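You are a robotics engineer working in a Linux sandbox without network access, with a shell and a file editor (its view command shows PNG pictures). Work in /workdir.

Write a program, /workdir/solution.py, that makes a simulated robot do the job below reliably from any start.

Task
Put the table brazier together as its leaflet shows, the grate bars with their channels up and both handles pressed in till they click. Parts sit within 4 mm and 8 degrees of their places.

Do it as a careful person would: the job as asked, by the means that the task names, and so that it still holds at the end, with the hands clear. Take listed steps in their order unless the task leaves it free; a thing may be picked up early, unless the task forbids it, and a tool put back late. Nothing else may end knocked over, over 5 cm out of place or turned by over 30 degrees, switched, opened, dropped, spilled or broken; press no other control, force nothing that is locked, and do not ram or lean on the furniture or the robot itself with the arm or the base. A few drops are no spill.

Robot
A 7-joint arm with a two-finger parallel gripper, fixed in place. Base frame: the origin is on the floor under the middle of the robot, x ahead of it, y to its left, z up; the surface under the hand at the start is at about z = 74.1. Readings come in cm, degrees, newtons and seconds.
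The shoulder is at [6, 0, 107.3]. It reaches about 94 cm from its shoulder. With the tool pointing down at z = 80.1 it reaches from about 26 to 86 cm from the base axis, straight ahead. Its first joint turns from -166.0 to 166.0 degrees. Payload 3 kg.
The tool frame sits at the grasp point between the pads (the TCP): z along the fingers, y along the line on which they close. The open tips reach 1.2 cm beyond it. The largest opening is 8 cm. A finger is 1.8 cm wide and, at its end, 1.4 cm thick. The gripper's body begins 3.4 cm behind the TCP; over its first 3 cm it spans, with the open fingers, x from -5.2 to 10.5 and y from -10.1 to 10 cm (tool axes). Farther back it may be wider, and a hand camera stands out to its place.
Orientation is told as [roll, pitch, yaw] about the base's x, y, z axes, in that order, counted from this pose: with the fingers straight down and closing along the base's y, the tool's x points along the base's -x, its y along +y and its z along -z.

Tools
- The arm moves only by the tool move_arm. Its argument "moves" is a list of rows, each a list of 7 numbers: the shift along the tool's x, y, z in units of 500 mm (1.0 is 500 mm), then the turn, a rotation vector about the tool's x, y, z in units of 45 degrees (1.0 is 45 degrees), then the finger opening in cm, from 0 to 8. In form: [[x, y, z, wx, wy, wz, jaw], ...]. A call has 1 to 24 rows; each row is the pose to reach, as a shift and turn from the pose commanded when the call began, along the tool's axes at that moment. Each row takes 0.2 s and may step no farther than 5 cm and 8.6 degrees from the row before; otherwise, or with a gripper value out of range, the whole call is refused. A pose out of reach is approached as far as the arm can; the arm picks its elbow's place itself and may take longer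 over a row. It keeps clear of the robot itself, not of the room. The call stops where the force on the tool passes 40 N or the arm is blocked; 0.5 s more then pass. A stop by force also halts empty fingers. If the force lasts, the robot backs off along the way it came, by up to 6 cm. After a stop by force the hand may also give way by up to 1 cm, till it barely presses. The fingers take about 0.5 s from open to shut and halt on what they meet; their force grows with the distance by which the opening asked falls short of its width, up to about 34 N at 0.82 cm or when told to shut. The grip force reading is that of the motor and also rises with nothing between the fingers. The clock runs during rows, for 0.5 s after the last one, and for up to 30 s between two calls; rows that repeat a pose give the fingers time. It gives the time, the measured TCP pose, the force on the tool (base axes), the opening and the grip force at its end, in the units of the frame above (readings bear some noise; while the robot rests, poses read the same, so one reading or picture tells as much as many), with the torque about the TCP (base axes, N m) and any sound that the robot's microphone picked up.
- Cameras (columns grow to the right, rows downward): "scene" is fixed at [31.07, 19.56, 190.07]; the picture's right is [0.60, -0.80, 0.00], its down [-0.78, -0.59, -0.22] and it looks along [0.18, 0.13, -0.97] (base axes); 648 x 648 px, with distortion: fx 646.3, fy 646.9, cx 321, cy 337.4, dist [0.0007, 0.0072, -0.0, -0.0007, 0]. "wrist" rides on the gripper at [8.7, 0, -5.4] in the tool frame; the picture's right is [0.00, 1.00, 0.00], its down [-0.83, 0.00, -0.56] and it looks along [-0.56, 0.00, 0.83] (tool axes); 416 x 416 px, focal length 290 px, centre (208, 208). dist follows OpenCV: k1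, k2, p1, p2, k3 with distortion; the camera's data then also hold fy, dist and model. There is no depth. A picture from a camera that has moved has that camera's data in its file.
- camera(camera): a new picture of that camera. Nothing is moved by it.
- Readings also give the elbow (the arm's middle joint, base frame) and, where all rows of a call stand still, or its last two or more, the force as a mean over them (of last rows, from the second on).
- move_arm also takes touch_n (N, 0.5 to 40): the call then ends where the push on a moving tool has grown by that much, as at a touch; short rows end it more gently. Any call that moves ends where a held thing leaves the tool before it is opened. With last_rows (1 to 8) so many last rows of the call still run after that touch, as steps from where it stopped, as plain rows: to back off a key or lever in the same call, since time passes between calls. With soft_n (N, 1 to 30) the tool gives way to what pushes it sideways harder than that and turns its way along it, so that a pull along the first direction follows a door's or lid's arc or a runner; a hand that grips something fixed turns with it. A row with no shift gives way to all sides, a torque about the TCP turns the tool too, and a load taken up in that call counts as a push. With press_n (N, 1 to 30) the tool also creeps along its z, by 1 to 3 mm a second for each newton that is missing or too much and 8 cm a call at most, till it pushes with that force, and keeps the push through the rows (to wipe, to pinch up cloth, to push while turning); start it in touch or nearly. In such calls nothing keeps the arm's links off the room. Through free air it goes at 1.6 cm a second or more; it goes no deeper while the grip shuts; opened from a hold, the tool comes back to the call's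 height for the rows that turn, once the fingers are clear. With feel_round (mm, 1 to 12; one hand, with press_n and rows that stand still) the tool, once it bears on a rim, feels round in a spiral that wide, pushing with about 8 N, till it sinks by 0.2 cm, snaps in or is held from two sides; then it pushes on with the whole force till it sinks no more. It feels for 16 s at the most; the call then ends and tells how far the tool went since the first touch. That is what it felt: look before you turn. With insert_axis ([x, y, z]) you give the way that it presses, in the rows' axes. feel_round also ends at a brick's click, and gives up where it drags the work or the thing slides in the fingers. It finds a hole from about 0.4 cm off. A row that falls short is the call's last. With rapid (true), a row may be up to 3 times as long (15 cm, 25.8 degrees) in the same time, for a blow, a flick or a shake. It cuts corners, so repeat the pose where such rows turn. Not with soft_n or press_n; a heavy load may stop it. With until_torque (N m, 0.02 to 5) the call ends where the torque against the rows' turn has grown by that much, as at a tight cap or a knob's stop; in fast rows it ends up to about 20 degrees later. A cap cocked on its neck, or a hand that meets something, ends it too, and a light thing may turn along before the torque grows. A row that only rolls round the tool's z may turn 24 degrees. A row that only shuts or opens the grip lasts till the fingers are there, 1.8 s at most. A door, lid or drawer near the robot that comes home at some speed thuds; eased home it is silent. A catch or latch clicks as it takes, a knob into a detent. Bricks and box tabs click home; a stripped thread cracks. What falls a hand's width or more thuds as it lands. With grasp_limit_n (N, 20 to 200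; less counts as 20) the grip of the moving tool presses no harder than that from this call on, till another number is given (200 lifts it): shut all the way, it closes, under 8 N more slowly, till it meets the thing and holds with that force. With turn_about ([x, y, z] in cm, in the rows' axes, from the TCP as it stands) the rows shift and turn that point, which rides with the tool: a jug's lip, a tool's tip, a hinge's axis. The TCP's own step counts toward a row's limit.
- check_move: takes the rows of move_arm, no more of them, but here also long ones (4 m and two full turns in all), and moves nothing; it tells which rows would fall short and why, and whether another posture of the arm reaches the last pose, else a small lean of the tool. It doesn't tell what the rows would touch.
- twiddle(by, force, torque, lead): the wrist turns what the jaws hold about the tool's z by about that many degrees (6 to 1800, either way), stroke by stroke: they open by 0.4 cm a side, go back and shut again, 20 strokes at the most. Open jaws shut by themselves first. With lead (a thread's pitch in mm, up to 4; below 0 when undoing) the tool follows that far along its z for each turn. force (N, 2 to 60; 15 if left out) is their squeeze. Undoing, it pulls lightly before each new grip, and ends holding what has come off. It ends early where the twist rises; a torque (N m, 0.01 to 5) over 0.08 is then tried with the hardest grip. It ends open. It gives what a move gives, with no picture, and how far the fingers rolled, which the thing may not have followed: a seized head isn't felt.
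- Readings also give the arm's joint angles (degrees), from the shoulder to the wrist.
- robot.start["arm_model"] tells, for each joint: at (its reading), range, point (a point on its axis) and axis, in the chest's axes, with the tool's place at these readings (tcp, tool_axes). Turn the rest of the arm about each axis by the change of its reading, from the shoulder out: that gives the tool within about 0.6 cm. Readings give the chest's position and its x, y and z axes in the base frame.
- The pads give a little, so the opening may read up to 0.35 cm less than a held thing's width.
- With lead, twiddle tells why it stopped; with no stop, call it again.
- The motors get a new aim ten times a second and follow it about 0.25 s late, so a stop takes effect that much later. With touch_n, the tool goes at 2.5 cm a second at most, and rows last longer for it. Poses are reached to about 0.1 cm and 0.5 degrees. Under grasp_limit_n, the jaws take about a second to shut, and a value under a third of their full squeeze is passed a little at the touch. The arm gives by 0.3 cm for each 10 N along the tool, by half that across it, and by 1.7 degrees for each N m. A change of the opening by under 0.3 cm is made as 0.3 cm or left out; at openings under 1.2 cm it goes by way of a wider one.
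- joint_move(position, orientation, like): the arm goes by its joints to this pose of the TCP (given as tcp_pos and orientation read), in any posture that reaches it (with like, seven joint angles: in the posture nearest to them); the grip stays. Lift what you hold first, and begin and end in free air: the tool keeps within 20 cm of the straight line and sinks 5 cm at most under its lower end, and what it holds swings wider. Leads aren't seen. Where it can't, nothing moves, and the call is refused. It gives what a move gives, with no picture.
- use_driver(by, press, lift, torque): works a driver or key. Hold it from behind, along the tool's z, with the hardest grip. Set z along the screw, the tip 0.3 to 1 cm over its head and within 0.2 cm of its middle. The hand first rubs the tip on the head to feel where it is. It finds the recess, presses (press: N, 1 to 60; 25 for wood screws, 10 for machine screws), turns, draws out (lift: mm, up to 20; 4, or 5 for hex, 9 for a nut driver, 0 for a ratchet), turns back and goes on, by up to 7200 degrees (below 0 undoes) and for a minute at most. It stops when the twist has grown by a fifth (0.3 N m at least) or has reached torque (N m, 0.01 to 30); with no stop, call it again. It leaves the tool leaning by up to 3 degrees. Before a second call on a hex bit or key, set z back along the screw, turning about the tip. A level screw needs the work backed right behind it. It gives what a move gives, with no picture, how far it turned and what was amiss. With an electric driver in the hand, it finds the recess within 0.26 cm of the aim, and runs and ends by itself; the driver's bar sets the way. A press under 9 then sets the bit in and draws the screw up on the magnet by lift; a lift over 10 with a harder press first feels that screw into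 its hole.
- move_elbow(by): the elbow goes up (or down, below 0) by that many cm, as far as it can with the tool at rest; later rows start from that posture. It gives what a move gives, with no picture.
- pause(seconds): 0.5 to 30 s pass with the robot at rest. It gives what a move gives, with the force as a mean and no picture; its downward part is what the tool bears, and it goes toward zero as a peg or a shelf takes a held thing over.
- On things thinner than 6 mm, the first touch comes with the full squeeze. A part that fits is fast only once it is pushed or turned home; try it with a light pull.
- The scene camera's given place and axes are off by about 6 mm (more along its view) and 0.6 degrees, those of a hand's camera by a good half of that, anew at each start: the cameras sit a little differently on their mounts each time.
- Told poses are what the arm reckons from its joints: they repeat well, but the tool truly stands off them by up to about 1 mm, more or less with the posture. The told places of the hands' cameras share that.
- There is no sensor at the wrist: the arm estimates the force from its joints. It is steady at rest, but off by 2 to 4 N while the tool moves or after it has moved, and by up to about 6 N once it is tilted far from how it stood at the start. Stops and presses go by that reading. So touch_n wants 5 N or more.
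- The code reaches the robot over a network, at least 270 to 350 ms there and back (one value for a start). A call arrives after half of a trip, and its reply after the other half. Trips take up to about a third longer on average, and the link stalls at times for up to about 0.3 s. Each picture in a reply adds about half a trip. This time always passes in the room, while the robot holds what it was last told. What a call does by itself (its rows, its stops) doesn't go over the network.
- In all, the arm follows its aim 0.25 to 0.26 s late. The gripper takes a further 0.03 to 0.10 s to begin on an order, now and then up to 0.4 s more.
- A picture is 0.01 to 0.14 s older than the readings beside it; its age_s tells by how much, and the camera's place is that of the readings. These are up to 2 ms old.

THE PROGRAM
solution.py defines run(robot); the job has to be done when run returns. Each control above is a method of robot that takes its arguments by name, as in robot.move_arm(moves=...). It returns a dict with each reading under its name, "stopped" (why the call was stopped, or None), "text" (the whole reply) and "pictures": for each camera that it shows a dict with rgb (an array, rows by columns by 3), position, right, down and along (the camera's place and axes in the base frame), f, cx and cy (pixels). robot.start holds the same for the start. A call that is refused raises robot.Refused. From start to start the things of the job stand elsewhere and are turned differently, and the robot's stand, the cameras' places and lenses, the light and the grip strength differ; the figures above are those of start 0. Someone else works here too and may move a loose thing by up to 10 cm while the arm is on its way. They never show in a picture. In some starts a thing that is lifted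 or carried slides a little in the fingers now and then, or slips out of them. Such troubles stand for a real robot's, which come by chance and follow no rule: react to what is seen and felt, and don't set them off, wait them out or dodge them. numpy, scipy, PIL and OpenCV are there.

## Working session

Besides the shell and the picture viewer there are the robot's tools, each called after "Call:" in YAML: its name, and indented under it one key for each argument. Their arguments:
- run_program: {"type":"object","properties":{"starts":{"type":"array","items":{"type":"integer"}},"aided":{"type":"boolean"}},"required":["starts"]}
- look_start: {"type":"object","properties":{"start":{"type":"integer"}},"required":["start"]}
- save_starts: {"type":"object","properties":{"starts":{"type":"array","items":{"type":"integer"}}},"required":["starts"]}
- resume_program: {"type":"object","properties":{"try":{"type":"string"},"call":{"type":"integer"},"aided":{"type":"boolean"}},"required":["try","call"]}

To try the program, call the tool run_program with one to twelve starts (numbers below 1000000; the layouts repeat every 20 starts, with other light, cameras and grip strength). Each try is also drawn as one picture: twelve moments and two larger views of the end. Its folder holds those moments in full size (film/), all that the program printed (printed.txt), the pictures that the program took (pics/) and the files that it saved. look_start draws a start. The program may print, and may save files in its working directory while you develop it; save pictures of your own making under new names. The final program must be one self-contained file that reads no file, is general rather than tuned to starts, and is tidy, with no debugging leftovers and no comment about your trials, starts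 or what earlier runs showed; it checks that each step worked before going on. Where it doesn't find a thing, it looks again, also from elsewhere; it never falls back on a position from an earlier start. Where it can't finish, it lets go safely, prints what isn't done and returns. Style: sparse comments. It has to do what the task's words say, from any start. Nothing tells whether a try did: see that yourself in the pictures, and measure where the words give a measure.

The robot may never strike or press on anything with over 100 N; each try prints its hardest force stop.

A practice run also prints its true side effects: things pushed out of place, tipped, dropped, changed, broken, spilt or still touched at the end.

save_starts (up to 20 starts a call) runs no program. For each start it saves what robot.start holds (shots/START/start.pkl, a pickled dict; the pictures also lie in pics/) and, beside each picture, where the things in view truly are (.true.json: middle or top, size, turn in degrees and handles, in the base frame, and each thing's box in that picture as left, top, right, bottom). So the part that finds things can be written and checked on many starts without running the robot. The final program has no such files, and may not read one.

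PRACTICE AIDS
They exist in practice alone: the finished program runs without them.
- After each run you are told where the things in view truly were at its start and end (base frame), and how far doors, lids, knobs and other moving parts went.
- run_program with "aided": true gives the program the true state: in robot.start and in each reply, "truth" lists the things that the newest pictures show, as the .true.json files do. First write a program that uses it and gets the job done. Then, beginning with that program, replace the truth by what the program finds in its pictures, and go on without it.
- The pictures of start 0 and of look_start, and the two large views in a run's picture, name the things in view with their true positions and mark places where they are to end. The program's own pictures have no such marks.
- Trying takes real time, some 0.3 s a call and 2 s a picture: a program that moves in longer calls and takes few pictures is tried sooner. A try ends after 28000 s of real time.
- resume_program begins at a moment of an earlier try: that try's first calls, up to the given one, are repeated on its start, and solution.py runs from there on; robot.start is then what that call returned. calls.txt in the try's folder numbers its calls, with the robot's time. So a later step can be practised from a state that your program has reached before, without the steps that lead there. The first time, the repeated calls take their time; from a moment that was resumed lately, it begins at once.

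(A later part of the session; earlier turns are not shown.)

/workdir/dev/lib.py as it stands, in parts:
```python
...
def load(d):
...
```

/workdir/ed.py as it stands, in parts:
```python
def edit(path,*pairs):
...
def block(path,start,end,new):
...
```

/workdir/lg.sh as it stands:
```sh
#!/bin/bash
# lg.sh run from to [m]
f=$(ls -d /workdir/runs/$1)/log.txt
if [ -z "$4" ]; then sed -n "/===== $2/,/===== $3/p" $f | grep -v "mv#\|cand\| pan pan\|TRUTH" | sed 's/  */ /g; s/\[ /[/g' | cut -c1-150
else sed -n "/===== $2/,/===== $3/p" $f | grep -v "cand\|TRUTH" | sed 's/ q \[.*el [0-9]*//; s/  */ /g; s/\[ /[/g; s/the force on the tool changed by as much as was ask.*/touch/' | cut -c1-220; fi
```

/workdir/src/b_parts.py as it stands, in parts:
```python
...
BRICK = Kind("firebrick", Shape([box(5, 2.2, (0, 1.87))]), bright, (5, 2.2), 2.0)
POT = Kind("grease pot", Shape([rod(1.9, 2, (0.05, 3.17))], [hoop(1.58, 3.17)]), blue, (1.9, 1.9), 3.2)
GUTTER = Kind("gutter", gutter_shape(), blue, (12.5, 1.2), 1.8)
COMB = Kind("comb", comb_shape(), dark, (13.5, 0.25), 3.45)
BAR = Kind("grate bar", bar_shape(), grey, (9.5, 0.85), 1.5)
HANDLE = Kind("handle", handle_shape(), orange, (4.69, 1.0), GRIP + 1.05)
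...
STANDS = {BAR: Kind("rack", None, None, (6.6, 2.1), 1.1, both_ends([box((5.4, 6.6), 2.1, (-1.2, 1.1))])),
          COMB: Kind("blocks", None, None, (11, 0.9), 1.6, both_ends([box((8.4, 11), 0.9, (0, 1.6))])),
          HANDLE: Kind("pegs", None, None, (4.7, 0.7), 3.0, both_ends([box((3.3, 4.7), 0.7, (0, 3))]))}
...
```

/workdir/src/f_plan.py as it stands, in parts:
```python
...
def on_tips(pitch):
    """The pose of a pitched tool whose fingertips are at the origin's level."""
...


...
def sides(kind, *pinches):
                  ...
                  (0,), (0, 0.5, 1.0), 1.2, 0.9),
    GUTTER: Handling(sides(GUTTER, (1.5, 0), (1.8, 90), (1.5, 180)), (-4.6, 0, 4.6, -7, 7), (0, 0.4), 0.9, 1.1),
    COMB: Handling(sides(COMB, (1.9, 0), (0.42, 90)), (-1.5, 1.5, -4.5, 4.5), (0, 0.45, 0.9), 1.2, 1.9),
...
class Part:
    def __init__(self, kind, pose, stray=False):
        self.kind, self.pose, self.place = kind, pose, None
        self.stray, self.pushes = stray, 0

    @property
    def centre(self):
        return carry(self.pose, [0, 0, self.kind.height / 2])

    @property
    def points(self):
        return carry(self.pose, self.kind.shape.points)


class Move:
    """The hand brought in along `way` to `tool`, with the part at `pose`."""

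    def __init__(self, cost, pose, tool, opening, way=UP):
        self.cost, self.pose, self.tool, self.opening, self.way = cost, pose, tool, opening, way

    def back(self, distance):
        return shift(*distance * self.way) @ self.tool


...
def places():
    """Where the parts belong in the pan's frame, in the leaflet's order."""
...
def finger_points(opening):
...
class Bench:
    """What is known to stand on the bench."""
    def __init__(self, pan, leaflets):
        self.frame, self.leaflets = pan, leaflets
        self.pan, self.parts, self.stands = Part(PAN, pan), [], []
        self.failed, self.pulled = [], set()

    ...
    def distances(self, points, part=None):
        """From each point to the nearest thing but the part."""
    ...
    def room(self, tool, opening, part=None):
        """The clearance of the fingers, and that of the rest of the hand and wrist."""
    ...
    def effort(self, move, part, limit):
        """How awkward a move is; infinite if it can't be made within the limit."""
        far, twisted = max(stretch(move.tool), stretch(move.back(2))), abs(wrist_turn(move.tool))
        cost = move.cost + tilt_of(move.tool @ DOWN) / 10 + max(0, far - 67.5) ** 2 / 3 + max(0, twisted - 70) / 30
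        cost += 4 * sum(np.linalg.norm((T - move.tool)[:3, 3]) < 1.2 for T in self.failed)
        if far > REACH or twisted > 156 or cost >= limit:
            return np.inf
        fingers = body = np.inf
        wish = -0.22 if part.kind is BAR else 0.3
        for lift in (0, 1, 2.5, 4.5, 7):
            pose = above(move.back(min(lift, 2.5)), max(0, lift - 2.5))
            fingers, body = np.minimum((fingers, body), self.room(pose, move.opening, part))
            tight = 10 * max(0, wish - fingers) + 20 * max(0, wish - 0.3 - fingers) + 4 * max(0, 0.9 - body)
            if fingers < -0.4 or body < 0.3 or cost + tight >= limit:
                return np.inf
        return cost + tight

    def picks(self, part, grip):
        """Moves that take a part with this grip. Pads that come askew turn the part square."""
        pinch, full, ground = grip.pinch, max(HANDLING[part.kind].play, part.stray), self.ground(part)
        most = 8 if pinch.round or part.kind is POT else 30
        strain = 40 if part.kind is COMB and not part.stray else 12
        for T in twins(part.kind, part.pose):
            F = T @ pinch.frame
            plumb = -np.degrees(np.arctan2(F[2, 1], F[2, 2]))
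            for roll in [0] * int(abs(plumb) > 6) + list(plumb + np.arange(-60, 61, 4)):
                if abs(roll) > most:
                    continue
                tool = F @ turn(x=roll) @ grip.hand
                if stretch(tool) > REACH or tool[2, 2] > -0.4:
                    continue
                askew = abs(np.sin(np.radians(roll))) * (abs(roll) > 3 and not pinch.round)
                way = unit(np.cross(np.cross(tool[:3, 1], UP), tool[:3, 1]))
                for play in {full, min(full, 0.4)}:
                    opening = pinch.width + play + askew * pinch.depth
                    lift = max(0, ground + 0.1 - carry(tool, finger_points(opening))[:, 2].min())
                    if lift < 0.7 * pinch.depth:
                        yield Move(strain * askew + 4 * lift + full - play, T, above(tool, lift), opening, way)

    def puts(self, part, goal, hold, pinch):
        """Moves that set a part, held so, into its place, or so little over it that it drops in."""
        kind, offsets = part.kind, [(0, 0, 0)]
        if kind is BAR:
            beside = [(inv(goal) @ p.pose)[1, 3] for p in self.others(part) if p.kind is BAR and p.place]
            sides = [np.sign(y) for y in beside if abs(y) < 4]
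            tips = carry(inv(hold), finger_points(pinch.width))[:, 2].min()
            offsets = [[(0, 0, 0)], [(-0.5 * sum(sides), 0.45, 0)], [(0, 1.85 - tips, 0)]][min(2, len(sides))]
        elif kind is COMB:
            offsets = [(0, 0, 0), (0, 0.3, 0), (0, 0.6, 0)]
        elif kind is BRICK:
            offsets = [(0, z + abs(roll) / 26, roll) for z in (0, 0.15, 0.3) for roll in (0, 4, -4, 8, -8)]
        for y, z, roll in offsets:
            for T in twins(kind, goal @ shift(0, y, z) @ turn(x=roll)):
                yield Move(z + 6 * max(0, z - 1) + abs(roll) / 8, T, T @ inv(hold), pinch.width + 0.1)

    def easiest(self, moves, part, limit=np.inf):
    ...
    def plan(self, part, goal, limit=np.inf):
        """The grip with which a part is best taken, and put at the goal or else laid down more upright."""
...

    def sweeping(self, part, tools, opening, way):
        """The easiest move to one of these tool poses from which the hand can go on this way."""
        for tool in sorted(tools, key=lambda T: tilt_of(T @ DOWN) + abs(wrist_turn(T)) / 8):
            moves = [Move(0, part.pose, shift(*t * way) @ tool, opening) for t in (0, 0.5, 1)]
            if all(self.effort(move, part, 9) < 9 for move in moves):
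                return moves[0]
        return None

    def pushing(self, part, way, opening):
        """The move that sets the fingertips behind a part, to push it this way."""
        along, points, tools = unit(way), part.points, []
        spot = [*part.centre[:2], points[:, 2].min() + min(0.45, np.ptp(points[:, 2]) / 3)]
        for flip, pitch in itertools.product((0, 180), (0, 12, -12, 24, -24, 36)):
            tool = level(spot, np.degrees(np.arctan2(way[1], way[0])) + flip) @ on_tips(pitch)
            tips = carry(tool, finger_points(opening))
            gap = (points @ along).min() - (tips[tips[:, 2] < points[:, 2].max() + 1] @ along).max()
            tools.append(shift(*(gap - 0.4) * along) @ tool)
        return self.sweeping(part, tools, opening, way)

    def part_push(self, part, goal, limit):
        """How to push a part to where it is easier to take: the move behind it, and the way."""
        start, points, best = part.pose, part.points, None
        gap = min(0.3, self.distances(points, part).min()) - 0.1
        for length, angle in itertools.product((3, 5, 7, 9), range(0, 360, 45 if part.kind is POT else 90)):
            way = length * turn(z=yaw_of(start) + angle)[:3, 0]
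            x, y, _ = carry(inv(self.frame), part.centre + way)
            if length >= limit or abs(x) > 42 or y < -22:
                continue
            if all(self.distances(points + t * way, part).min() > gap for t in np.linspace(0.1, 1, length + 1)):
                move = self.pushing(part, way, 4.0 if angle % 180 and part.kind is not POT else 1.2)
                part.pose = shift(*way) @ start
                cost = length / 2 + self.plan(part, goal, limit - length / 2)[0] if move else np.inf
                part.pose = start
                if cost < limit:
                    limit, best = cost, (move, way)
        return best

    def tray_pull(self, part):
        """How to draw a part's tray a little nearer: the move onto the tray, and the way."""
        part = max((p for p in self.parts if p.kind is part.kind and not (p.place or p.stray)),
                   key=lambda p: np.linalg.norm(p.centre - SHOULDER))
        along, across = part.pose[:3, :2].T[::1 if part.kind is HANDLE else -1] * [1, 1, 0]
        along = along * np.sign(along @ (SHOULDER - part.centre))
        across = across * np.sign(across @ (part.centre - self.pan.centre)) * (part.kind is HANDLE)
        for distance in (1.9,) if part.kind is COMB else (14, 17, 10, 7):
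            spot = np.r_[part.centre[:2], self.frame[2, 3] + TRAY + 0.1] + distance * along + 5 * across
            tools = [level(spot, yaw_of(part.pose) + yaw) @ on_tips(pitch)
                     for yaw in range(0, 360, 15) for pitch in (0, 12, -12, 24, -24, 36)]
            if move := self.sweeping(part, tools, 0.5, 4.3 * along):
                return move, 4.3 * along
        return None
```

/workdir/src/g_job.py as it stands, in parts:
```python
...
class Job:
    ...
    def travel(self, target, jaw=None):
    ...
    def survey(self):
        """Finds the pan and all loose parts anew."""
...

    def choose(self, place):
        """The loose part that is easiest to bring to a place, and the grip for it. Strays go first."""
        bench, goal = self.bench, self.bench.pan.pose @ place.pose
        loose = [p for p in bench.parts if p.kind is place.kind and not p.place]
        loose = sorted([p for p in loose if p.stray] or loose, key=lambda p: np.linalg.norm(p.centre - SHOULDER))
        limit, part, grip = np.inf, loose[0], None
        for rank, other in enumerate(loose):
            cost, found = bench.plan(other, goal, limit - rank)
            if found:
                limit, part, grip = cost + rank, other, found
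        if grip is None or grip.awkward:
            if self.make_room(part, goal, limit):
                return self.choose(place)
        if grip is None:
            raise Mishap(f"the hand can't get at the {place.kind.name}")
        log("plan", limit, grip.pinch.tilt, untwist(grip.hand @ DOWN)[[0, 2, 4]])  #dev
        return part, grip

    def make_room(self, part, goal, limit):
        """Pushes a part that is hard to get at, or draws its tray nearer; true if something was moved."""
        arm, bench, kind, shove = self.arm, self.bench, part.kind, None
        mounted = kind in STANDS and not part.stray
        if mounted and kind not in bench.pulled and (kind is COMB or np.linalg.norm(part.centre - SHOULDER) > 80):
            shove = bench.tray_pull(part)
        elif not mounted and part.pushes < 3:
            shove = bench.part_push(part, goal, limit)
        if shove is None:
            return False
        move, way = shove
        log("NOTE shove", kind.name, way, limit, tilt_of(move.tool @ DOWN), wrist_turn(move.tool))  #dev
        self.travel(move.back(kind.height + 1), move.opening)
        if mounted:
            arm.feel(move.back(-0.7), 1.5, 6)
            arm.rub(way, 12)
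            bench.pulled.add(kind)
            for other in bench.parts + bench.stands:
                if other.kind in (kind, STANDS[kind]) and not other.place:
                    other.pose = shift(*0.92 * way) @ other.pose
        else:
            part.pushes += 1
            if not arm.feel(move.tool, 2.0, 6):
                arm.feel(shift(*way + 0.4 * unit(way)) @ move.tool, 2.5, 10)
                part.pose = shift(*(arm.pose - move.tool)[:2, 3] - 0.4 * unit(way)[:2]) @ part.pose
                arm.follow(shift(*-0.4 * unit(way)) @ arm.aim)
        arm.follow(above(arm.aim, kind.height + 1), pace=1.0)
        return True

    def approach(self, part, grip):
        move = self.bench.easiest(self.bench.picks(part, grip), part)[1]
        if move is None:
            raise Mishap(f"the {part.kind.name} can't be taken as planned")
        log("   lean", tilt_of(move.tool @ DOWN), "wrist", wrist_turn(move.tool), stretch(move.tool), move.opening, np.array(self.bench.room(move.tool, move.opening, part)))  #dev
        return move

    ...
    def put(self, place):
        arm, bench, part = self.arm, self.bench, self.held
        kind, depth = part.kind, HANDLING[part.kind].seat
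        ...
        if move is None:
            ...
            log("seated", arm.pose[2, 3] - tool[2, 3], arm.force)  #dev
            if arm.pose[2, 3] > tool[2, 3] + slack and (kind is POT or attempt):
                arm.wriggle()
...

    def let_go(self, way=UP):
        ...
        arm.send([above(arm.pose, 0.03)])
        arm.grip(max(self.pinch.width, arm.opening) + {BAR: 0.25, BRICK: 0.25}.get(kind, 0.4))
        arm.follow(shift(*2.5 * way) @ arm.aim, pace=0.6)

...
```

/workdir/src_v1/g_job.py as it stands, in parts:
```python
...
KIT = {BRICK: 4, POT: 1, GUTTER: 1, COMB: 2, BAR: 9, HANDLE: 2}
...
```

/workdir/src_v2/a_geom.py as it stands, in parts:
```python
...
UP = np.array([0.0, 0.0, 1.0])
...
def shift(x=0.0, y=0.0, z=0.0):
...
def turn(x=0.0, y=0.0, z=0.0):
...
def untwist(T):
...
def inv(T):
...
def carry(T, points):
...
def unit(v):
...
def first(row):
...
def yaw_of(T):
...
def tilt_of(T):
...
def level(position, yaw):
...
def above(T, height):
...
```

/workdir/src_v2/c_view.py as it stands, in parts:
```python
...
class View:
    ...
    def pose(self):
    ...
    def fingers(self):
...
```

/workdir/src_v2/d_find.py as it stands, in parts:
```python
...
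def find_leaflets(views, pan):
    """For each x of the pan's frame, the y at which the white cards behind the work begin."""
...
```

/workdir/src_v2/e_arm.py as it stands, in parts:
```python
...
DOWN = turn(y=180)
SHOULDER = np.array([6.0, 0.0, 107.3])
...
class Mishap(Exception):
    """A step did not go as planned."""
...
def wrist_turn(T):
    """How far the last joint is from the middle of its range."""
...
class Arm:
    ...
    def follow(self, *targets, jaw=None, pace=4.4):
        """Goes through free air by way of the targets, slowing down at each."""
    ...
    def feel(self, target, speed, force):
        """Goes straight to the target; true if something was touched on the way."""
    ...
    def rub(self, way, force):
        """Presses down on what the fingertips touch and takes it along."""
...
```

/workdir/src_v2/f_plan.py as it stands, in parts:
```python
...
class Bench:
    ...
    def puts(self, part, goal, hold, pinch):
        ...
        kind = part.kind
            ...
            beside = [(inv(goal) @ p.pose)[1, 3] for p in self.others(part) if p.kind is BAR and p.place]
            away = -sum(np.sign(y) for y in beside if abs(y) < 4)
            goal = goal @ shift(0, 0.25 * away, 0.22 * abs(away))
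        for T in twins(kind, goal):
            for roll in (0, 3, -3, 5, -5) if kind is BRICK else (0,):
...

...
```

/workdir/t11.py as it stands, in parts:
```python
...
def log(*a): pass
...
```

```bash
cd /workdir && python3 sm.py '022*' x 1800; for d in runs/022*; do tail -1 $d/log.txt | sed 's/  */ /g' | grep -o "[a-z]*\[[^]]*\] t[1-9][0-9]*"; done
```

```text
022_start25 (end handle 2 #412) | [brick 1] #42 slide 0.0,-0.3,-0; [comb 2] #168 shove comb [-4.29 -0.14 -0.  ] 17.89 0.0 -18.78; [handle 1] #384 snap; [handle 2] #407 snap
022_start40 (end handle 2 #434) | [brick 3] #80 slide -0.0,-0.4,0; [gutter] #142 high 0.74; #147 high 0.35; [comb 2] #174 shove comb [-3.32 -2.73 -0.  ] 17.93 0.0 -12.97; #181 the comb is not where it was; #181 survey; [handle 1] #405 snap; [handle 2] #430 snap
022_start43 (end handle 2 #469) | [brick 4] #101 the fingers did not get round the firebrick; #104 the firebrick is not where it was; #104 survey; [comb 2] #207 shove comb [-4.29 -0.27 -0.  ] 17.97 0.0 -21.68; #214 the comb is not where it was; #214 survey; [bar 9] #409 slide 0.2,-0.5,-0; [handle 1] #440 snap; [handle 2] #465 snap
022_start7 (end handle 2 #407) | [comb 1] #150 shove comb [-4.28 -0.44 -0.  ] 15.75 0.0 -60.72; [comb 2] #173 unwind; [bar 4] #260 slide -0.1,-0.3,3; [bar 8] #332 slide -0.1,-0.3,3; [bar 9] #350 slide -0.1,-0.2,3; [handle 1] #379 snap', 'stops so far; [handle 2] #403 snap', 'stops so far
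bar[-8.95 1.3 11.42] t45
```

```bash
cd /workdir && f='s/miss \[[^]]*\] //; s/{.stops so far.*//'; ./lg.sh 022_start25 "grate bar 9" "handle 1" m | sed "$f" | cut -c1-170 | sed -n '2p;/^put/,$p'; grep -n -B3 -m1 "stops so far" runs/022_start7/log.txt | sed 's/ q \[.*el [0-9]*//; s/  */ /g' | sed "$f" | cut -c1-220; for r in 022_start40 022_start43; do ./lg.sh $r "comb 2" "grate" m | sed "$f" | sed -n '4,9p' | cut -c1-170; done; python3 show.py 022_start25 346 358 365 022_start43 100 104 214
```

```text
plan 5.06 [0. 0.] [-3.8 0.52 -0. ]
put [0. 0.5 0.45 0. 0. 0. ] [0.06 3.85] 52.37 -64.39
 mv#348 t684.0 n19 [63.77 16.64 88.39] [-11.8 -0.7 0.3] F [1.4 1.3 -1.1] M [-0.1 0.1 -0.09] jaw 0.0 1.75 27.1 
 #349 hold grate bar moved [0. 0.08 0.02 5.55 -0.11 0.1 ] support 0.84 err [-0.05 -0.01 -0.04] tilt 0.48 1
 #349 pan pan moved [-0.01 -0.03 0. -0. 0. -0. ] support 0.49 err [0.02 -0.03 -0.07] tilt 0.01 0
 mv#350 t686.8 n4 [63.75 16.59 87.77] [-11.3 -0.7 0.4] F [0.3 -1.1 -0.1] M [-0.02 0.11 -0.16] jaw 0.0 1.75 26.9 
 mv#351 t687.8 n1 [63.72 16.59 87.44] [-11.4 -0.7 0.4] F [1.6 -0.3 0.7] M [-0.04 0.1 -0.17] jaw 0.0 1.75 27.1 
 mv#352 t689.7 n8 [63.72 16.65 86.71] [-11.4 -0.7 0.4] F [0.9 -0.9 1.7] M [0.14 0.07 0.08] jaw 0.0 1.75 27.0 {'touch_n': 6} stopped in row 5: touch
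seated 0.86 [0.9 -0.9 1.7]
 mv#353 t691.3 n4 [63.73 16.54 88.5 ] [-11.4 -0.7 0.4] F [0.9 -0.5 -1.6] M [0.1 0.08 -0.05] jaw 0.0 1.75 26.7 
 #354 hold grate bar moved [0. 0.08 0.01 5.62 -0.04 0.03] support 0.84 err [0.01 -0.08 -0.04] tilt 0.23 0
 #354 pan pan moved [-0. -0.01 0. -0. 0. -0.01] support 0.48 err [0.02 -0.04 -0.07] tilt 0.01 0
 mv#355 t694.2 n4 [63.7 16.55 87.81] [-11.4 -0.7 0.4] F [0.3 -0.4 0.4] M [-0.01 0.17 -0.13] jaw 0.0 1.75 27.1 
 mv#356 t695.2 n1 [63.7 16.56 87.43] [-11.4 -0.7 0.4] F [0.4 1.3 1. ] M [-0.31 0.09 0.09] jaw 0.0 1.75 27.2 
 mv#357 t697.1 n8 [63.7 16.57 86.75] [-11.4 -0.7 0.4] F [-0.5 1.6 2.5] M [-0.14 -0.2 0.1 ] jaw 0.0 1.75 26.9 {'touch_n': 6} stopped in row 5: touch
seated 0.91 [-0.5 1.6 2.5]
 mv#358 t705.9 n3 [63.98 16.03 85.91] [-12.8 -0.2 -0.4] F [-1.1 1.8 8. ] M [-0.05 -0.12 -0.08] jaw 0.0 1.75 26.2 {'press_n': 8, 'feel_round': 2, 'insert_axis': [0.0122170
seated 0.07 [-1.13 1.76 7.99] wriggled
 mv#359 t706.9 n1 [63.98 16.03 85.91] [-12.8 -0.2 -0.4] F [-0.8 -0.6 2.2] M [-0.05 -0.13 -0.09] jaw 0.0 1.75 27.1 
 mv#360 t708.1 n2 [63.99 16.05 85.93] [-12.8 -0.2 -0.4] F [-0.4 -0.2 1.7] M [0.02 -0.18 -0.06] jaw 2.0 2.05 0.8 
 mv#361 t710.3 n7 [63.95 16.01 88.41] [-12.8 -0.2 -0.4] F [0. 0.9 -0.7] M [-0.07 0.06 -0.04] jaw 2.0 2.01 0.0 
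 mv#362 t712.0 n4 [64.53 16.14 91.78] [0.4 -0.1 -0.3] F [1.6 -1. -0.7] M [0.3 0.1 -0.1] jaw 8.0 7.98 0.1 
 #363 pan pan moved [0.01 0.03 0. -0. -0. -0.01] support 0.43 err [0.04 -0. -0.07] tilt 0.01 0
 #363 refit grate bar moved [0.22 -0.02 0.06 -0.61 0.23 0.72] support 0.77 err [0.04 -0.03 0.03] tilt 0.65 0
placed grate bar 9 True [0.19 -0. 0.06 -0.61 0.23 0.74]
===== handle 1
432- mv#263 t564.3 n8 [58.03 12.08 87.4 ] [-0.1 -3.2 6.7] F [ 1.8 -2.2 2.5] M [-0.04 0.09 0.13] jaw 0.0 1.65 29.0 {'touch_n': 6} 
433-seated -0.07 [ 1.8 -2.2 2.5]
434- mv#264 t565.3 n1 [58.03 12.08 87.4 ] [-0.1 -3.2 6.7] F [ 1.7 -1.6 1.1] M [-0.06 0.07 0.11] jaw 0.0 1.65 28.6 
435: mv#265 t566.4 n2 [58.08 12.11 87.52] [-0.2 -3.3 6.6] F [ 0.8 -1.2 2.6] M [-0.01 -0.12 0.11] jaw 1.95 2.69 0.0 stopped in row 2: the force on the tool passed its limit at 40 N (the 
 mv#176 t377.2 n18 [42.89 28.23 76.3 ] [0. 0. 69.1] F [0.2 -0.2 1.6] M [-0.05 0.17 -0.14] jaw 0.5 0.42 0.1 {'touch_n': 6} stopped in row 18: touch
 mv#177 t382.8 n24 [39.97 25.69 76.32] [-0.2 -0.4 69. ] F [5.7 2.7 11.6] M [0.04 0.41 0.06] jaw 0.5 0.34 0.0 {'press_n': 12} 
 mv#178 t385.1 n7 [39.61 25.52 80.18] [0. 0. 69.5] F [0.5 0.3 -2.1] M [-0.18 0.2 -0.03] jaw 0.5 0.42 0.0 
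plan 7.6 [0. 0.] [-1.5 0.25 -0. ]
 lean 8.0 wrist 49.67 34.36 1.89 [1.61 0.37]
 mv#179 t390.0 n4 [39.68 25.51 87.82] [0. 0. 69.5] F [0.7 -1.8 -2.1] M [0.09 -0.02 -0.08] jaw 0.5 0.42 0.0 
 mv#209 t468.9 n18 [54.11 8.78 78.63] [-0.2 0.2 33.6] F [-1.3 0.4 0.6] M [-0.07 -0.14 0.06] jaw 0.5 0.53 0.0 {'touch_n': 6} stopped in row 6: touch
 mv#210 t474.5 n24 [50.15 8.53 75.38] [-0.1 -0.3 33.4] F [5.2 0.4 12.1] M [-0.02 -0.02 -0.02] jaw 0.5 0.51 0.0 {'press_n': 12} 
 mv#211 t476.7 n7 [49.75 8.53 79.28] [-0.1 0. 33.5] F [-1.1 -0.6 -1.5] M [0.02 -0.29 -0.24] jaw 0.5 0.53 0.1 
plan 1.0 [0. 0.] [-1.5 0.25 -0. ]
 lean 4.0 wrist 39.68 37.82 1.7 [1.68 1.04]
 mv#212 t478.4 n4 [49.77 8.5 86.9 ] [-0.1 0. 33.5] F [-0.8 -0.6 -0.9] M [-0.05 -0.18 -0.09] jaw 0.5 0.53 0.1 
```

View /workdir/v/a.png

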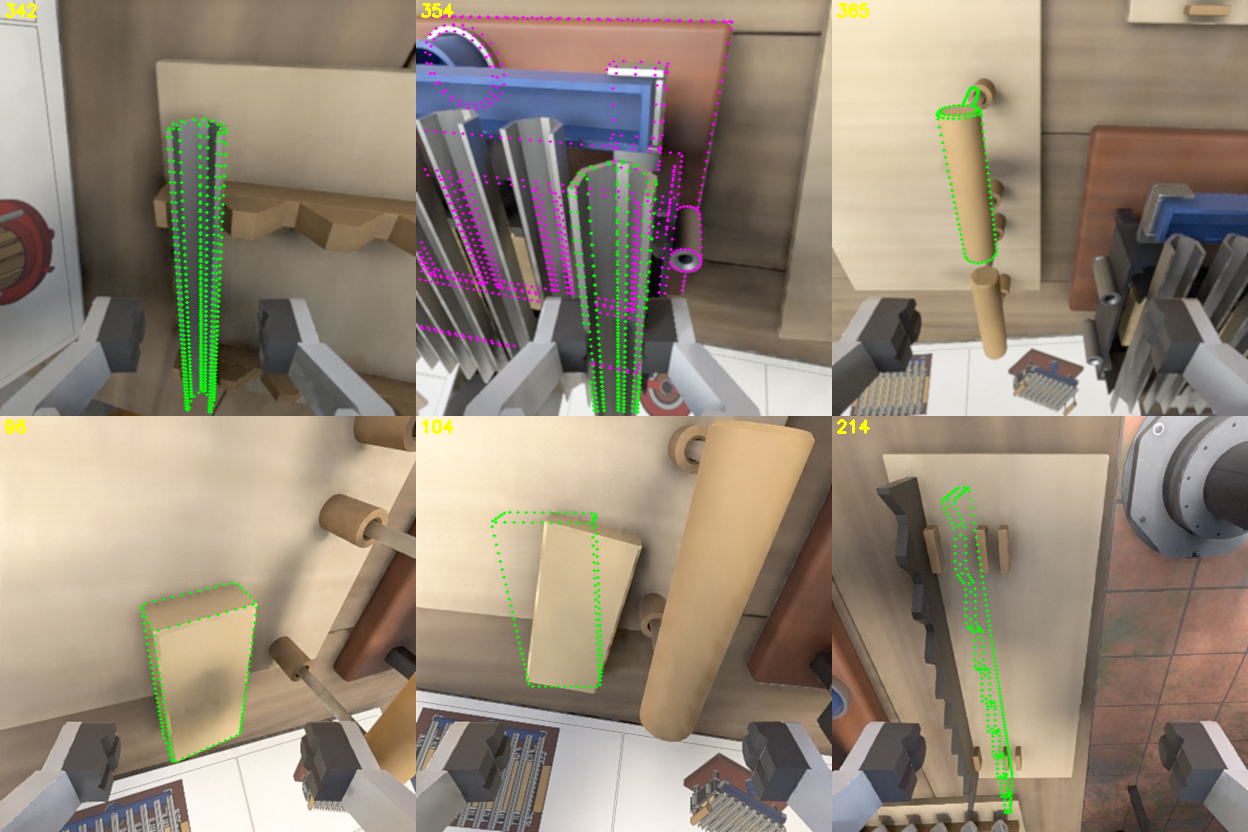

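```bash
cd /workdir && f='s/{.stops so far.*//'; sed -n '426,441p' runs/022_start7/log.txt | sed 's/ q \[.*el [0-9]*//; s/  */ /g' | sed "$f" | cut -c1-190; sed -n '263,267p' runs/022_start7/calls.txt; grep -h "jaw 1.95" runs/022*/log.txt | grep " n2 " | sed 's/.*jaw 1.95[0-9]* //' | awk '{printf "%s ", $1}'; echo; ./lg.sh 022_start40 "gutter" "comb 1" m | sed 's/miss \[[^]]*\] //' | sed -n '2p;/^put/,$p' | grep -v "n1 \|n4 " | cut -c1-150 | head -14
```

```text
put [-0. 0.5 0.45 0. 0. 0. ] [0.19 3.66] 44.56 -51.49
 mv#259 t558.1 n18 [57.99 12.08 89.96] [-0.4 -0.2 6.8] miss [ 0.04 -0. -0.11 0.26 -0. -0.15] F [ 0. -0.6 -0.5] M [-0.01 -0.18 0.05] jaw 0.0 1.65 29.6 
 #260 hold grate bar moved [-0.08 -0. -0.32 -0. 2.82 0.06] support 0.72 err [-0.06 0. -0.1 ] tilt 2.76 2
 #260 pan pan moved [-0. 0. 0. 0. 0. 0.] support 0.46 err [-0.07 -0.1 -0.06] tilt 0.01 0
 mv#261 t560.8 n4 [58.04 12.14 89.49] [-0.1 -2.7 6.3] miss [-0.01 0.05 -0.01 0.12 0.32 0.29] F [ 1.5 -1.3 -0.5] M [ 0.08 -0.04 -0.01] jaw 0.0 1.65 29.4 
 mv#262 t561.8 n1 [58.01 12.07 89.09] [ 0.2 -3.1 6.3] miss [ 0.03 -0.02 -0.02 -0.18 -0.08 0.29] F [ 1.6 -1.1 -0.6] M [ 0.01 -0.03 0. ] jaw 0.0 1.65 28.6 
 mv#263 t564.3 n8 [58.03 12.08 87.4 ] [-0.1 -3.2 6.7] miss [ 0. -0.01 -0.13 0.1 -0.18 -0.11] F [ 1.8 -2.2 2.5] M [-0.04 0.09 0.13] jaw 0.0 1.65 29.0 {'touch_n': 6} 
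seated -0.07 [ 1.8 -2.2 2.5]
 mv#264 t565.3 n1 [58.03 12.08 87.4 ] [-0.1 -3.2 6.7] miss [ 0. 0. 0.03 0. -0. 0. ] F [ 1.7 -1.6 1.1] M [-0.06 0.07 0.11] jaw 0.0 1.65 28.6 
 mv#265 t566.4 n2 [58.08 12.11 87.52] [-0.2 -3.3 6.6] miss [-0.06 0.02 -0.1 0.11 -0.1 0.1 ] F [ 0.8 -1.2 2.6] M [-0.01 -0.12 0.11] jaw 1.95 2.69 0.0 stopped in row 2: the force on the tool p
 mv#266 t568.6 n7 [57.99 12.09 89.95] [-0.2 -3.3 6.7] miss [ 0.1 -0.01 0.06 -0.01 -0. -0.1 ] F [ 0.5 -1.2 -0.8] M [ 0.1 -0.06 -0.02] jaw 1.95 1.99 0.0 
 mv#267 t570.3 n4 [57.13 11.45 92.85] [ 0. -0.2 6.6] miss [ 0.01 -0.03 0.09 0. -0.2 0.04] F [ 0.2 -0.7 -0.7] M [-0.01 0.06 0.07] jaw 8.0 8.01 0.1 
 #268 pan pan moved [-0.02 -0.02 0. 0. -0. 0.02] support 0.44 err [-0.09 -0.12 -0.06] tilt 0.01 0
 #268 refit grate bar moved [-0.07 0.06 0.04 -0.19 0.1 -0.24] support 0.78 err [-0.06 -0.01 0.04] tilt 0.22 0
placed grate bar 4 True [-0.06 0.04 0.04 -0.19 0.1 -0.26]
===== grate bar 5
263 564.3 s move_arm
264 565.3 s move_arm
265 566.4 s move_arm
266 568.6 s move_arm
267 570.3 s move_arm
1.98 1.98 2.01 1.98 2.01 2.01 1.98 2.01 1.94 1.98 1.98 2.01 2.01 1.98 1.98 1.98 2.01 1.96 2.0 2.0 2.0 2.0 1.98 2.0 2.0 2.0 1.96 1.99 1.99 2.69 1.99 1.99 1.99 1.99 1.99 
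plan 2.44 [0. 0.] [-4.6 0.45 -0. ]
put [0. -0. -0. 0. -0. 180.] [0.12 2.77] 47.24 53.79
 mv#138 t281.2 n14 [52.72 30.9 85.83] [0. -0.1 131.9] F [1.1 0.2 -2.2] M [-0.23 0.11 0.24] jaw 0.0 2.39 30.1 
 #139 hold gutter moved [-0.02 0. -0.03 -0.03 0.2 0.02] support 0.76 err [0.05 0.05 -0.01] tilt 0.29 0
 #139 pan pan moved [0.02 -0.01 0. -0. 0. -0.04] support 0.44 err [-0.05 -0.06 -0.08] tilt 0.0 0
 mv#142 t286.8 n7 [52.75 30.84 84.2 ] [0.2 -0.2 132.4] F [-0.3 0.1 -1.6] M [-0.27 -0.11 0.11] jaw 0.0 2.39 30.0 {'touch_n': 6} stopped in row 6: touch
seated 0.74 [-0.3 0.1 -1.6]
 #144 hold gutter moved [-0.03 -0. -0.17 -0.03 2.33 -0.06] support 0.74 err [-0.06 0.03 -0. ] tilt 1.95 2
 #144 pan pan moved [0.01 0.02 0. 0. 0. -0.04] support 0.47 err [-0.04 -0.04 -0.08] tilt 0.0 0
 mv#147 t294.2 n7 [52.82 30.77 83.79] [0. -3. 131.9] F [-1.8 0.9 -0.1] M [-0.58 -0.23 0.23] jaw 0.0 2.39 30.1 {'touch_n': 6} stopped in row 7: touch
seated 0.35 [-1.8 0.9 -0.1]
 mv#148 t302.9 n3 [52.71 30.83 83.38] [0.2 -0.9 132.3] F [-0.5 2. 5. ] M [-0.02 0.17 -0.03] jaw 0.0 2.39 30.4 {'press_n': 8, 'feel_round': 2, 'insert_
seated -0.06 [-0.48 1.96 4.95] wriggled
 mv#150 t305.3 n2 [52.72 30.84 83.38] [0.2 -0.8 132.3] F [-0.6 0.2 -0.3] M [-0.33 0.02 0.01] jaw 2.8 2.77 0.1 
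```

```bash
cd /workdir && python3 - <<'EOF'
from ed import *
edit('f_plan.py',"sides(GUTTER, (1.5, 0)","sides(GUTTER, (1.35, 0)",
'''    """The hand brought in along `way` to `tool`, with the part at `pose`."""

    def __init__(self, cost, pose, tool, opening, way=UP):
        self.cost, self.pose, self.tool, self.opening, self.way = cost, pose, tool, opening, way
''','''    """The hand brought in along `way` to `tool`, with the part at `pose` and a margin round the fingers."""

    def __init__(self, cost, pose, tool, opening, way=UP, margin=0.3):
        self.cost, self.pose, self.tool, self.opening = cost, pose, tool, opening
        self.way, self.margin = way, margin
''','''        wish = -0.22 if part.kind is BAR else 0.3
''','',"tight = 10 * max(0, wish - fingers) + 20 * max(0, wish - 0.3 - fingers) + 4 * max(0, 0.9 - body)",
"lack = move.margin - fingers\n            tight = 10 * max(0, lack) + 20 * max(0, lack - 0.3) + 4 * max(0, 0.9 - body)",
'''        strain = 40 if part.kind is COMB and not part.stray else 12
''','''        strain = 40 if part.kind is COMB and not part.stray else 12
        margin = -0.1 if part.kind is BAR and not part.stray else 0.3
''','''yield Move(strain * askew + 4 * lift + full - play, T, above(tool, lift), opening, way)''',
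'''cost = strain * askew + 5 * lift + full - play
                        yield Move(cost, T, above(tool, lift), opening, way, margin)''',
'''            sides = [np.sign(y) for y in beside if abs(y) < 4]
            tips = carry(inv(hold), finger_points(pinch.width))[:, 2].min()
            offsets = [[(0, 0, 0)], [(-0.5 * sum(sides), 0.45, 0)], [(0, 1.85 - tips, 0)]][min(2, len(sides))]
''','''            away = -sum(np.sign(y) for y in beside if abs(y) < 4)
            offsets = [(y * away, y * abs(away) + z, 0) for y in (0.5, 0.62) for z in (0, 0.4, 0.8, 1.1)]
''')
block('f_plan.py','    def sweeping(','    def pushing(','''    def sweeping(self, part, tools, opening, way):
        """The easiest move to one of these tool poses from which the hand can go on this way."""
        limit, best = 9, None
        for tool in sorted(tools, key=lambda T: tilt_of(T @ DOWN) + abs(wrist_turn(T)) / 8):
            moves = [Move(0, part.pose, shift(*t * way) @ tool, opening, margin=0.5) for t in (0, 0.5, 1)]
            cost = max(self.effort(move, part, limit) for move in moves)
            if cost < limit:
                limit, best = cost, moves[0]
        return best

''')
edit('f_plan.py','''(1.9,) if part.kind is COMB else (14, 17, 10, 7):''','''(4, 1.9) if part.kind is COMB else (14, 17, 10, 7):''',
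'''                     for yaw in range(0, 360, 15) for pitch in (0, 12, -12, 24, -24, 36)]
            if move := self.sweeping(part, tools, 0.5, 4.3 * along):
                return move, 4.3 * along''','''                     for yaw in range(0, 360, 15) for pitch in (0, 12, -12, 24, -24, 36)]
            if move := self.sweeping(copy.copy(part), tools, 0.5, 0 * along):
                return move, 4.1 * along''')
block('g_job.py','''        if mounted:
            arm.feel(move.back(-0.7)''','    def approach(','''        if mounted:
            bench.pulled.add(kind)
            arm.feel(move.back(-0.7), 1.5, 6)
            if arm.pose[2, 3] < move.tool[2, 3] + 0.4:
                arm.rub(way, 12)
        else:
            part.pushes += 1
            if not arm.feel(move.tool, 2.0, 6):
                arm.feel(shift(*way + 0.4 * unit(way)) @ move.tool, 2.5, 10)
                arm.follow(shift(*-0.4 * unit(way)) @ arm.aim)
                part.pose = shift(*(arm.pose - move.tool)[:2, 3]) @ part.pose
        arm.follow(above(arm.aim, kind.height + 1), pace=1.0)
        if mounted:
            self.survey()
        return True

''')
EOF
cat >> dev/lib.py <<'EOF'
def states(run):
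    fh=open(glob.glob('/workdir/runs/'+run)[0]+'/states.pkl','rb');S=[]
    while True:
        try: S.append(pickle.load(fh))
        except EOFError: return S
PL=places()
def bench_of(st):
    K={k.name:k for k in (*KIT,*STANDS.values())};b=Bench(st['frame'],st['leaflets']);b.pan.pose=st['pan']
    b.stands=[Part(K[n],T) for n,T in st['rails']]
    for n,T,place,*more in st['parts']:
        b.parts.append(Part(K[n],T,*more));b.parts[-1].place=next((p for p in PL if p.name==place),None)
    return b
EOF
cat > t31.py <<'EOF'
exec(open('dev/lib.py').read())
b=bench_of(states('022_start43')[3]);part=[p for p in b.parts if p.kind is BRICK and not p.place][0];goal=b.pan.pose@PL[3].pose
print(untwist(inv(b.frame)@part.pose),[untwist(inv(b.frame)@p.pose) for p in b.parts if p.kind is HANDLE],np.interp(28,*b.leaflets))
c,g=b.plan(part,goal);print(c,g.awkward);t=time.time()
r=b.part_push(part,goal,c);print(r and (r[1],tilt_of(r[0].tool@DOWN)),time.time()-t)
for a in range(0,360,90):
    way=5*turn(z=yaw_of(part.pose)+a)[:3,0];m=b.pushing(part,way,4 if a%180 else 1.2);print(b.frame[:3,:3].T@way,m and tilt_of(m.tool@DOWN),[round(b.distances(part.points+t*way,part).min(),1) for t in (0,.5,1,1.8)])
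EOF
python3 t31.py
```

```text
[28.76  6.63  0.89  0.38 -0.1  99.64] [array([22.56,  1.82,  0.83,  2.07,  4.43, 89.69]), array([22.68, -9.6 ,  0.87,  1.25,  3.06, 89.75])] 20.0
20.887620217611246 True
None 0.3642265796661377
[-0.84  4.93 -0.  ] None [np.float64(0.3), np.float64(0.3), np.float64(0.3), np.float64(-0.4)]
[-4.93 -0.84  0.  ] None [np.float64(0.3), np.float64(0.3), np.float64(-1.0), np.float64(-1.0)]
[ 0.84 -4.93  0.  ] None [np.float64(0.3), np.float64(0.3), np.float64(0.3), np.float64(0.3)]
[ 4.93  0.84 -0.  ] None [np.float64(0.3), np.float64(0.3), np.float64(0.3), np.float64(0.3)]
```

```bash
cd /workdir && python3 - <<'EOF'
from ed import *
block('f_plan.py','    def part_push(','    def tray_pull(','''    def dragging(self, part, way):
        """The move that sets the shut fingers on top of a brick, to take it along this way."""
        tools = [level(carry(part.pose, [0, 0, 1]) + UP, yaw) @ on_tips(pitch)
                 for yaw in range(0, 360, 15) for pitch in (0, 12, -12, 24)]
        return self.sweeping(part, tools, 0.5, way) if part.kind is BRICK and self.may_drag else None

    def clearing(self, part, goal, limit, means):
        """How to slide a part to where it is easier to take: the move to it, and the way."""
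        start, points, best = part.pose, part.points, None
        gap = min(0.3, self.distances(points, part).min()) - 0.1
        for length, angle in itertools.product((3, 5, 7, 9), range(0, 360, 45 if part.kind is POT else 90)):
            way = length * turn(z=yaw_of(start) + angle)[:3, 0]
            x, y, _ = carry(inv(self.frame), part.centre + way)
            if length >= limit or abs(x) > 42 or y < -22:
                continue
            if all(self.distances(points + t * way, part).min() > gap for t in np.linspace(0.1, 1, length + 1)):
                move = means(part, way)
                part.pose = shift(*way) @ start
                cost = length / 2 + self.plan(part, goal, limit - length / 2)[0] if move else np.inf
                part.pose = start
                if cost < limit:
                    limit, best = cost, (move, way)
        return best

''')
edit('f_plan.py',"def pushing(self, part, way, opening):","def pushing(self, part, way):",
'''        along, points, tools = unit(way), part.points, []
''','''        along, points, tools = unit(way), part.points, []
        opening = 4.0 if np.ptp(points @ np.cross(along, UP)) > 8 else 1.2
''',"(0, 12, -12, 24, -24, 36)):\n            tool = level(spot, np.deg","(0, 12, -12, 24, -24, 36, -36)):\n            tool = level(spot, np.deg",
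"self.failed, self.pulled = [], set()","self.failed, self.pulled, self.may_drag = [], set(), True",
"self.sweeping(copy.copy(part), tools","self.sweeping(part, tools",
'''        self.kind, self.pose, self.place = kind, pose, None
        self.stray, self.pushes = stray, 0
''','''        self.kind, self.pose, self.place, self.stray = kind, pose, None, stray
''','''    @property
    def centre(self):''','''    @property
    def mounted(self):
        return self.kind in STANDS and not (self.stray or self.place)

    @property
    def centre(self):''',
"p.kind is part.kind and not (p.place or p.stray)),","p.kind is part.kind and p.mounted),",
"part.kind is COMB and not part.stray","part.kind is COMB and part.mounted","part.kind is BAR and not part.stray","part.kind is BAR and part.mounted")
block('g_job.py','    def choose(','    def approach(','''    def choose(self, place, shoves=4):
        """The loose part that is easiest to bring to a place, and the grip for it. Strays go first."""
        bench, goal = self.bench, self.bench.pan.pose @ place.pose
        loose = [p for p in bench.parts if p.kind is place.kind and not p.place]
        loose = sorted([p for p in loose if p.stray] or loose, key=lambda p: np.linalg.norm(p.centre - SHOULDER))
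        if not loose:
            raise Mishap(f"no {place.kind.name} was found")
        limit, part, grip = np.inf, loose[0], None
        for rank, other in enumerate(loose):
            cost, found = bench.plan(other, goal, limit - rank)
            if found:
                limit, part, grip = cost + rank, other, found
        if (grip is None or grip.awkward) and shoves:
            if self.pull_tray(part) if part.mounted else self.push(part, goal, limit) or self.drag(part, goal, limit):
                return self.choose(place, shoves - 1)
        if grip is None:
            raise Mishap(f"the hand can't get at the {place.kind.name}")
        log("plan", limit, grip.pinch.tilt, untwist(grip.hand @ DOWN)[[0, 2, 4]])  #dev
        return part, grip

    def push(self, part, goal, limit):
        """Pushes a part to where the hand gets at it; false if the fingers don't get behind it."""
        arm, shove = self.arm, self.bench.clearing(part, goal, limit, self.bench.pushing)
        if shove:
            move, way = shove
            log("NOTE push", part.kind.name, way, limit, tilt_of(move.tool @ DOWN))  #dev
            self.travel(move.back(part.kind.height + 1), move.opening)
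            if not arm.feel(move.tool, 2.0, 6):
                arm.feel(shift(*way + 0.4 * unit(way)) @ move.tool, 2.5, 10)
                arm.follow(shift(*-0.4 * unit(way)) @ arm.aim)
                part.pose = shift(*(arm.pose - move.tool)[:2, 3]) @ part.pose
            arm.follow(above(arm.aim, part.kind.height + 1), pace=1.0)
        return bool(shove)

    def drag(self, part, goal, limit):
        """Slides a brick by its top, a little at a time, and no more once its tray comes along."""
        bench, shove = self.bench, self.bench.clearing(part, goal, limit, self.bench.dragging)
        if shove:
            log("NOTE drag", part.kind.name, shove[1], limit)  #dev
            before = np.array([p.centre for p in bench.parts])
            self.rub(shove[0], 3 * unit(shove[1]), 5)
            shifts = [np.linalg.norm(before - p.centre, axis=1).min() for p in bench.parts if p.kind is HANDLE]
            bench.may_drag = max(shifts, default=0) < 1
            log("NOTE tray", np.array(shifts))  #dev
        return bool(shove)

    def pull_tray(self, part):
        """Draws a tray a little toward the robot, once, if its part is too far off or too near the pan."""
        needed = part.kind is COMB or np.linalg.norm(part.centre - SHOULDER) > 80
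        shove = needed and part.kind not in self.bench.pulled and self.bench.tray_pull(part)
        if shove:
            log("NOTE pull", part.kind.name, shove[1], tilt_of(shove[0].tool @ DOWN))  #dev
            self.bench.pulled.add(part.kind)
            self.rub(*shove, 12)
        return bool(shove)

    def rub(self, move, way, force):
        arm = self.arm
        self.travel(move.back(4), move.opening)
        arm.feel(move.back(-0.7), 1.5, 6)
        if arm.pose[2, 3] < move.tool[2, 3] + 0.4:
            arm.rub(way, force)
        arm.follow(above(arm.aim, 4), pace=1.0)
        self.survey()

''')
edit('g_job.py',"{BAR: 0.25, BRICK: 0.25}.get(kind, 0.4))","(0.25 if kind in (BAR, BRICK, GUTTER) else 0.4))",
"and (kind is POT or attempt):","and (kind is POT or attempt) and kind is not BAR:")
EOF
cat > t31.py <<'EOF'
exec(open('dev/lib.py').read())
b=bench_of(states('022_start43')[3]);part=[p for p in b.parts if p.kind is BRICK and not p.place][0];goal=b.pan.pose@PL[3].pose
for i in range(3):
    c,g=b.plan(part,goal);print(c,g.awkward);t=time.time()
    r=b.clearing(part,goal,c,b.pushing);print('push',r and r[1]);r=r or b.clearing(part,goal,c,b.dragging);print(r and (r[1],tilt_of(r[0].tool@DOWN)),time.time()-t)
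    if r: part.pose=shift(*3*unit(r[1]))@part.pose
EOF
python3 t31.py; cat t11.py | head -30
```

```text
20.887620217611246 True
push None
(array([2.91, 0.75, 0.  ]), np.float64(11.999999999999957)) 23.459108352661133
12.482829121409464 False
push None
None 9.912013292312622
12.482829121409464 False
push None
None 9.531999111175537
exec(open('dev/lib.py').read())
import os
cal=pickle.load(open('dev/cal.pkl','rb'))
def log(*a): pass
stock=pickle.load(open('dev/stock.pkl','rb')) if os.path.exists('dev/stock.pkl') else {}
K={k.name:k for k in KIT}
for d in sorted(cal):
    if sys.argv[1:] and d.split('start')[1] not in sys.argv[1:]: continue
    st,V,err,tr=load(d);T,e=cal[d];err.update(e);t0=time.time()
    j=Job.__new__(Job);b=j.bench=Bench(T,find_leaflets(V['over'],T))
    if d not in stock:
        j.take_stock(KIT,V['over']+V['survey']);stock[d]=[(p.kind.name,p.pose) for p in b.parts];pickle.dump(stock,open('dev/stock.pkl','wb'))
    b.parts=[Part(K[n],P) for n,P in stock[d]]
    print(d,len(b.parts))
    for pl in places():
        loose=[p for p in b.parts if p.kind is pl.kind and not p.place]
        if not loose: print('   missing',pl.name);continue
        part=min(loose,key=lambda p:np.linalg.norm(p.pose[:2,3]-SHOULDER[:2]));t0=time.time()
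        c,g=b.plan(part,T@pl.pose)
        if g is None: print('   ',pl.name,'NONE',b.plan(part,None)[0])
        else:
            c1,m=b.easiest(b.picks(part,g),part);tool,o=m.tool,m.opening;c2,m=b.easiest(b.puts(part,T@pl.pose,g.hold,g.pinch.width),part);t2,o2=m.tool,m.opening
            if c1>4 or sys.argv[1:]: print('   ',pl.name,'%.1f+%.1f'%(c1,c2),'spot %.1f z %.1f pitch %.0f'%tuple(untwist(g.hand@DOWN)[[0,2,4]]),'roll %.0f wr %.0f st %.1f'%(np.degrees(np.arcsin(tool[2,1])),wrist_turn(tool),stretch(tool)),np.array(b.room(tool,o,part)),'| roll %.0f wr %.0f st %.1f'%(np.degrees(np.arcsin(t2[2,1])),wrist_turn(t2),stretch(t2)),np.array(b.room(t2,o2,part)),'%.1fs'%(time.time()-t0))
        part.pose=T@pl.pose;part.place=pl
```

```bash
cd /workdir && cat > t11.py <<'EOF'
exec(open('dev/lib.py').read())
import multiprocessing as mp
cal=pickle.load(open('dev/cal.pkl','rb'))
def log(*a): pass
stock=pickle.load(open('dev/stock.pkl','rb'))
K={k.name:k for k in KIT}
def one(d):
    st,V,err,tr=load(d);T,e=cal[d];err.update(e);out=[]
    b=Bench(T,find_leaflets(V['over'],T))
    b.parts=[Part(K[n],P) for n,P in stock[d]];b.stands=[Part(STANDS[p.kind],p.pose) for p in b.parts if p.kind in STANDS]
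    t0=time.time()
    for pl in places():
        loose=[p for p in b.parts if p.kind is pl.kind and not p.place]
        if not loose: out.append('missing '+pl.name);continue
        part=min(loose,key=lambda p:np.linalg.norm(p.pose[:2,3]-SHOULDER[:2]));note=''
        c,g=b.plan(part,T@pl.pose)
        if g is None or g.awkward:
            if part.mounted:
                r=part.kind not in b.pulled and b.tray_pull(part);note='pull(%.0f)'%c+'-none'*(not r)
                if r:
                    b.pulled.add(part.kind)
                    for p in b.parts+b.stands:
                        if p.kind in(part.kind,STANDS[part.kind]) and not p.place: p.pose=shift(*r[1])@p.pose
            else:
                r=b.clearing(part,T@pl.pose,c,b.pushing);note='push(%.0f)'%c
                if not r: r=b.clearing(part,T@pl.pose,c,b.dragging);note='drag(%.0f)'%c+'-none'*(not r)
                if r: part.pose=shift(*r[1])@part.pose
            c,g=b.plan(part,T@pl.pose)
        name=pl.name.replace('grate ','').replace('fire','').replace('grease ','')
        if g is None: out.append(name+' NONE '+note)
        else:
            c1,m=b.easiest(b.picks(part,g),part);c2,m2=b.easiest(b.puts(part,T@pl.pose,g.hold,g.pinch),part)
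            o=untwist(inv(T@pl.pose)@m2.pose@turn(z=180*((inv(T@pl.pose)@m2.pose)[0,0]<0)))
            if c>7.5 or note or sys.argv[1:]: out.append('%s %s %.1f=%.1f+%.1f sp%.0f z%.2f p%.0f r%.0f'%(name,note,c,c1,c2,*untwist(g.hand@DOWN)[[0,2,4]],np.degrees(np.arcsin(m.tool[2,1])))+(' off %s room %s\n'%(o[[1,2,3]],np.array(b.room(m2.tool,m2.opening,part))) if sys.argv[1:] else ''))
        part.pose=T@pl.pose;part.place=pl
    return '%s (%.0fs): '%(d.split('start')[1],time.time()-t0)+'; '.join(out)
with mp.Pool(2) as P:
    for r in P.map(one,[d for d in sorted(cal) if not sys.argv[1:] or d.split('start')[1] in sys.argv[1:]]): print(r)
EOF
OMP_NUM_THREADS=1 python3 t11.py 5
```

```text
(no output)
```

```bash
cd /workdir && python3 -c "
import pickle;print([d.split('start')[1] for d in pickle.load(open('dev/cal.pkl','rb'))])"; OMP_NUM_THREADS=1 python3 t11.py 25 | sed 's/  */ /g'
```

```text
['25', '7', '0', '10', '21', '34', '36', '37', '6', '9']
25 (24s): brick 1 4.1=0.5+2.4 sp0 z0.70 p-0 r0 off [0. 0.61 8. ] room [0.41 2.46]
; brick 2 4.4=0.7+2.4 sp0 z0.70 p-0 r-4 off [ 0. 0.61 -8. ] room [0.41 2.46]
; brick 3 0.8=0.2+0.6 sp0 z0.45 p-0 r0 off [-0. 0.3 -0. ] room [0.27 1.3 ]
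; brick 4 2.0=1.4+0.6 sp0 z0.45 p-0 r-4 off [-0. 0.3 -0. ] room [0.27 1.3 ]
; pot 4.6=0.8+3.8 sp0 z0.24 p6 r-4 off [ 0. 0. -0.] room [1.12 0.6 ]
; gutter 2.0=0.5+1.5 sp-5 z0.52 p-0 r-0 off [-0. 0. 0.] room [0.15 2.92]
; comb 1 6.1=3.1+1.2 sp4 z0.29 p6 r-4 off [-0. 0.6 0. ] room [0.32 4.78]
; comb 2 pull(18) 3.1=2.5+0.6 sp-2 z0.25 p-0 r-4 off [0. 0.6 0. ] room [0.37 3.58]
; bar 1 0.0=0.0+0.0 sp-2 z0.52 p-0 r0 off [ 0. 0. -0.] room [0.77 3.78]
; bar 2 0.6=0.0+0.6 sp-2 z0.52 p-0 r-0 off [ 0.62 0.62 -0. ] room [0.41 3.84]
; bar 3 0.7=0.1+0.6 sp-2 z0.52 p-0 r0 off [ 0.62 0.62 -0. ] room [0.41 3.84]
; bar 4 0.6=0.0+0.6 sp-2 z0.52 p-0 r0 off [ 0.62 0.62 -0. ] room [0.41 3.84]
; bar 5 0.6=0.0+0.6 sp-2 z0.52 p-0 r-0 off [ 0.62 0.62 -0. ] room [0.41 3.84]
; bar 6 0.7=0.1+0.6 sp-2 z0.52 p-0 r0 off [ 0.62 0.62 -0. ] room [0.41 3.84]
; bar 7 0.7=0.0+0.6 sp-2 z0.52 p-0 r0 off [ 0.62 0.62 -0. ] room [0.41 3.84]
; bar 8 1.7=1.1+0.6 sp-2 z0.52 p-0 r-4 off [ 0.62 0.62 -0. ] room [0.41 3.84]
; bar 9 5.6=5.0+0.6 sp-2 z0.52 p-0 r-16 off [ 0.62 0.62 -0. ] room [0.41 3.84]
; handle 1 0.7=0.1+0.0 sp-2 z-0.03 p-0 r0 off [ 0. 0. -0.] room [0.8 5.4]
; handle 2 0.8=0.8+0.0 sp0 z-0.03 p-0 r8 off [ 0. 0. -0.] room [0.8 5.4]
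```

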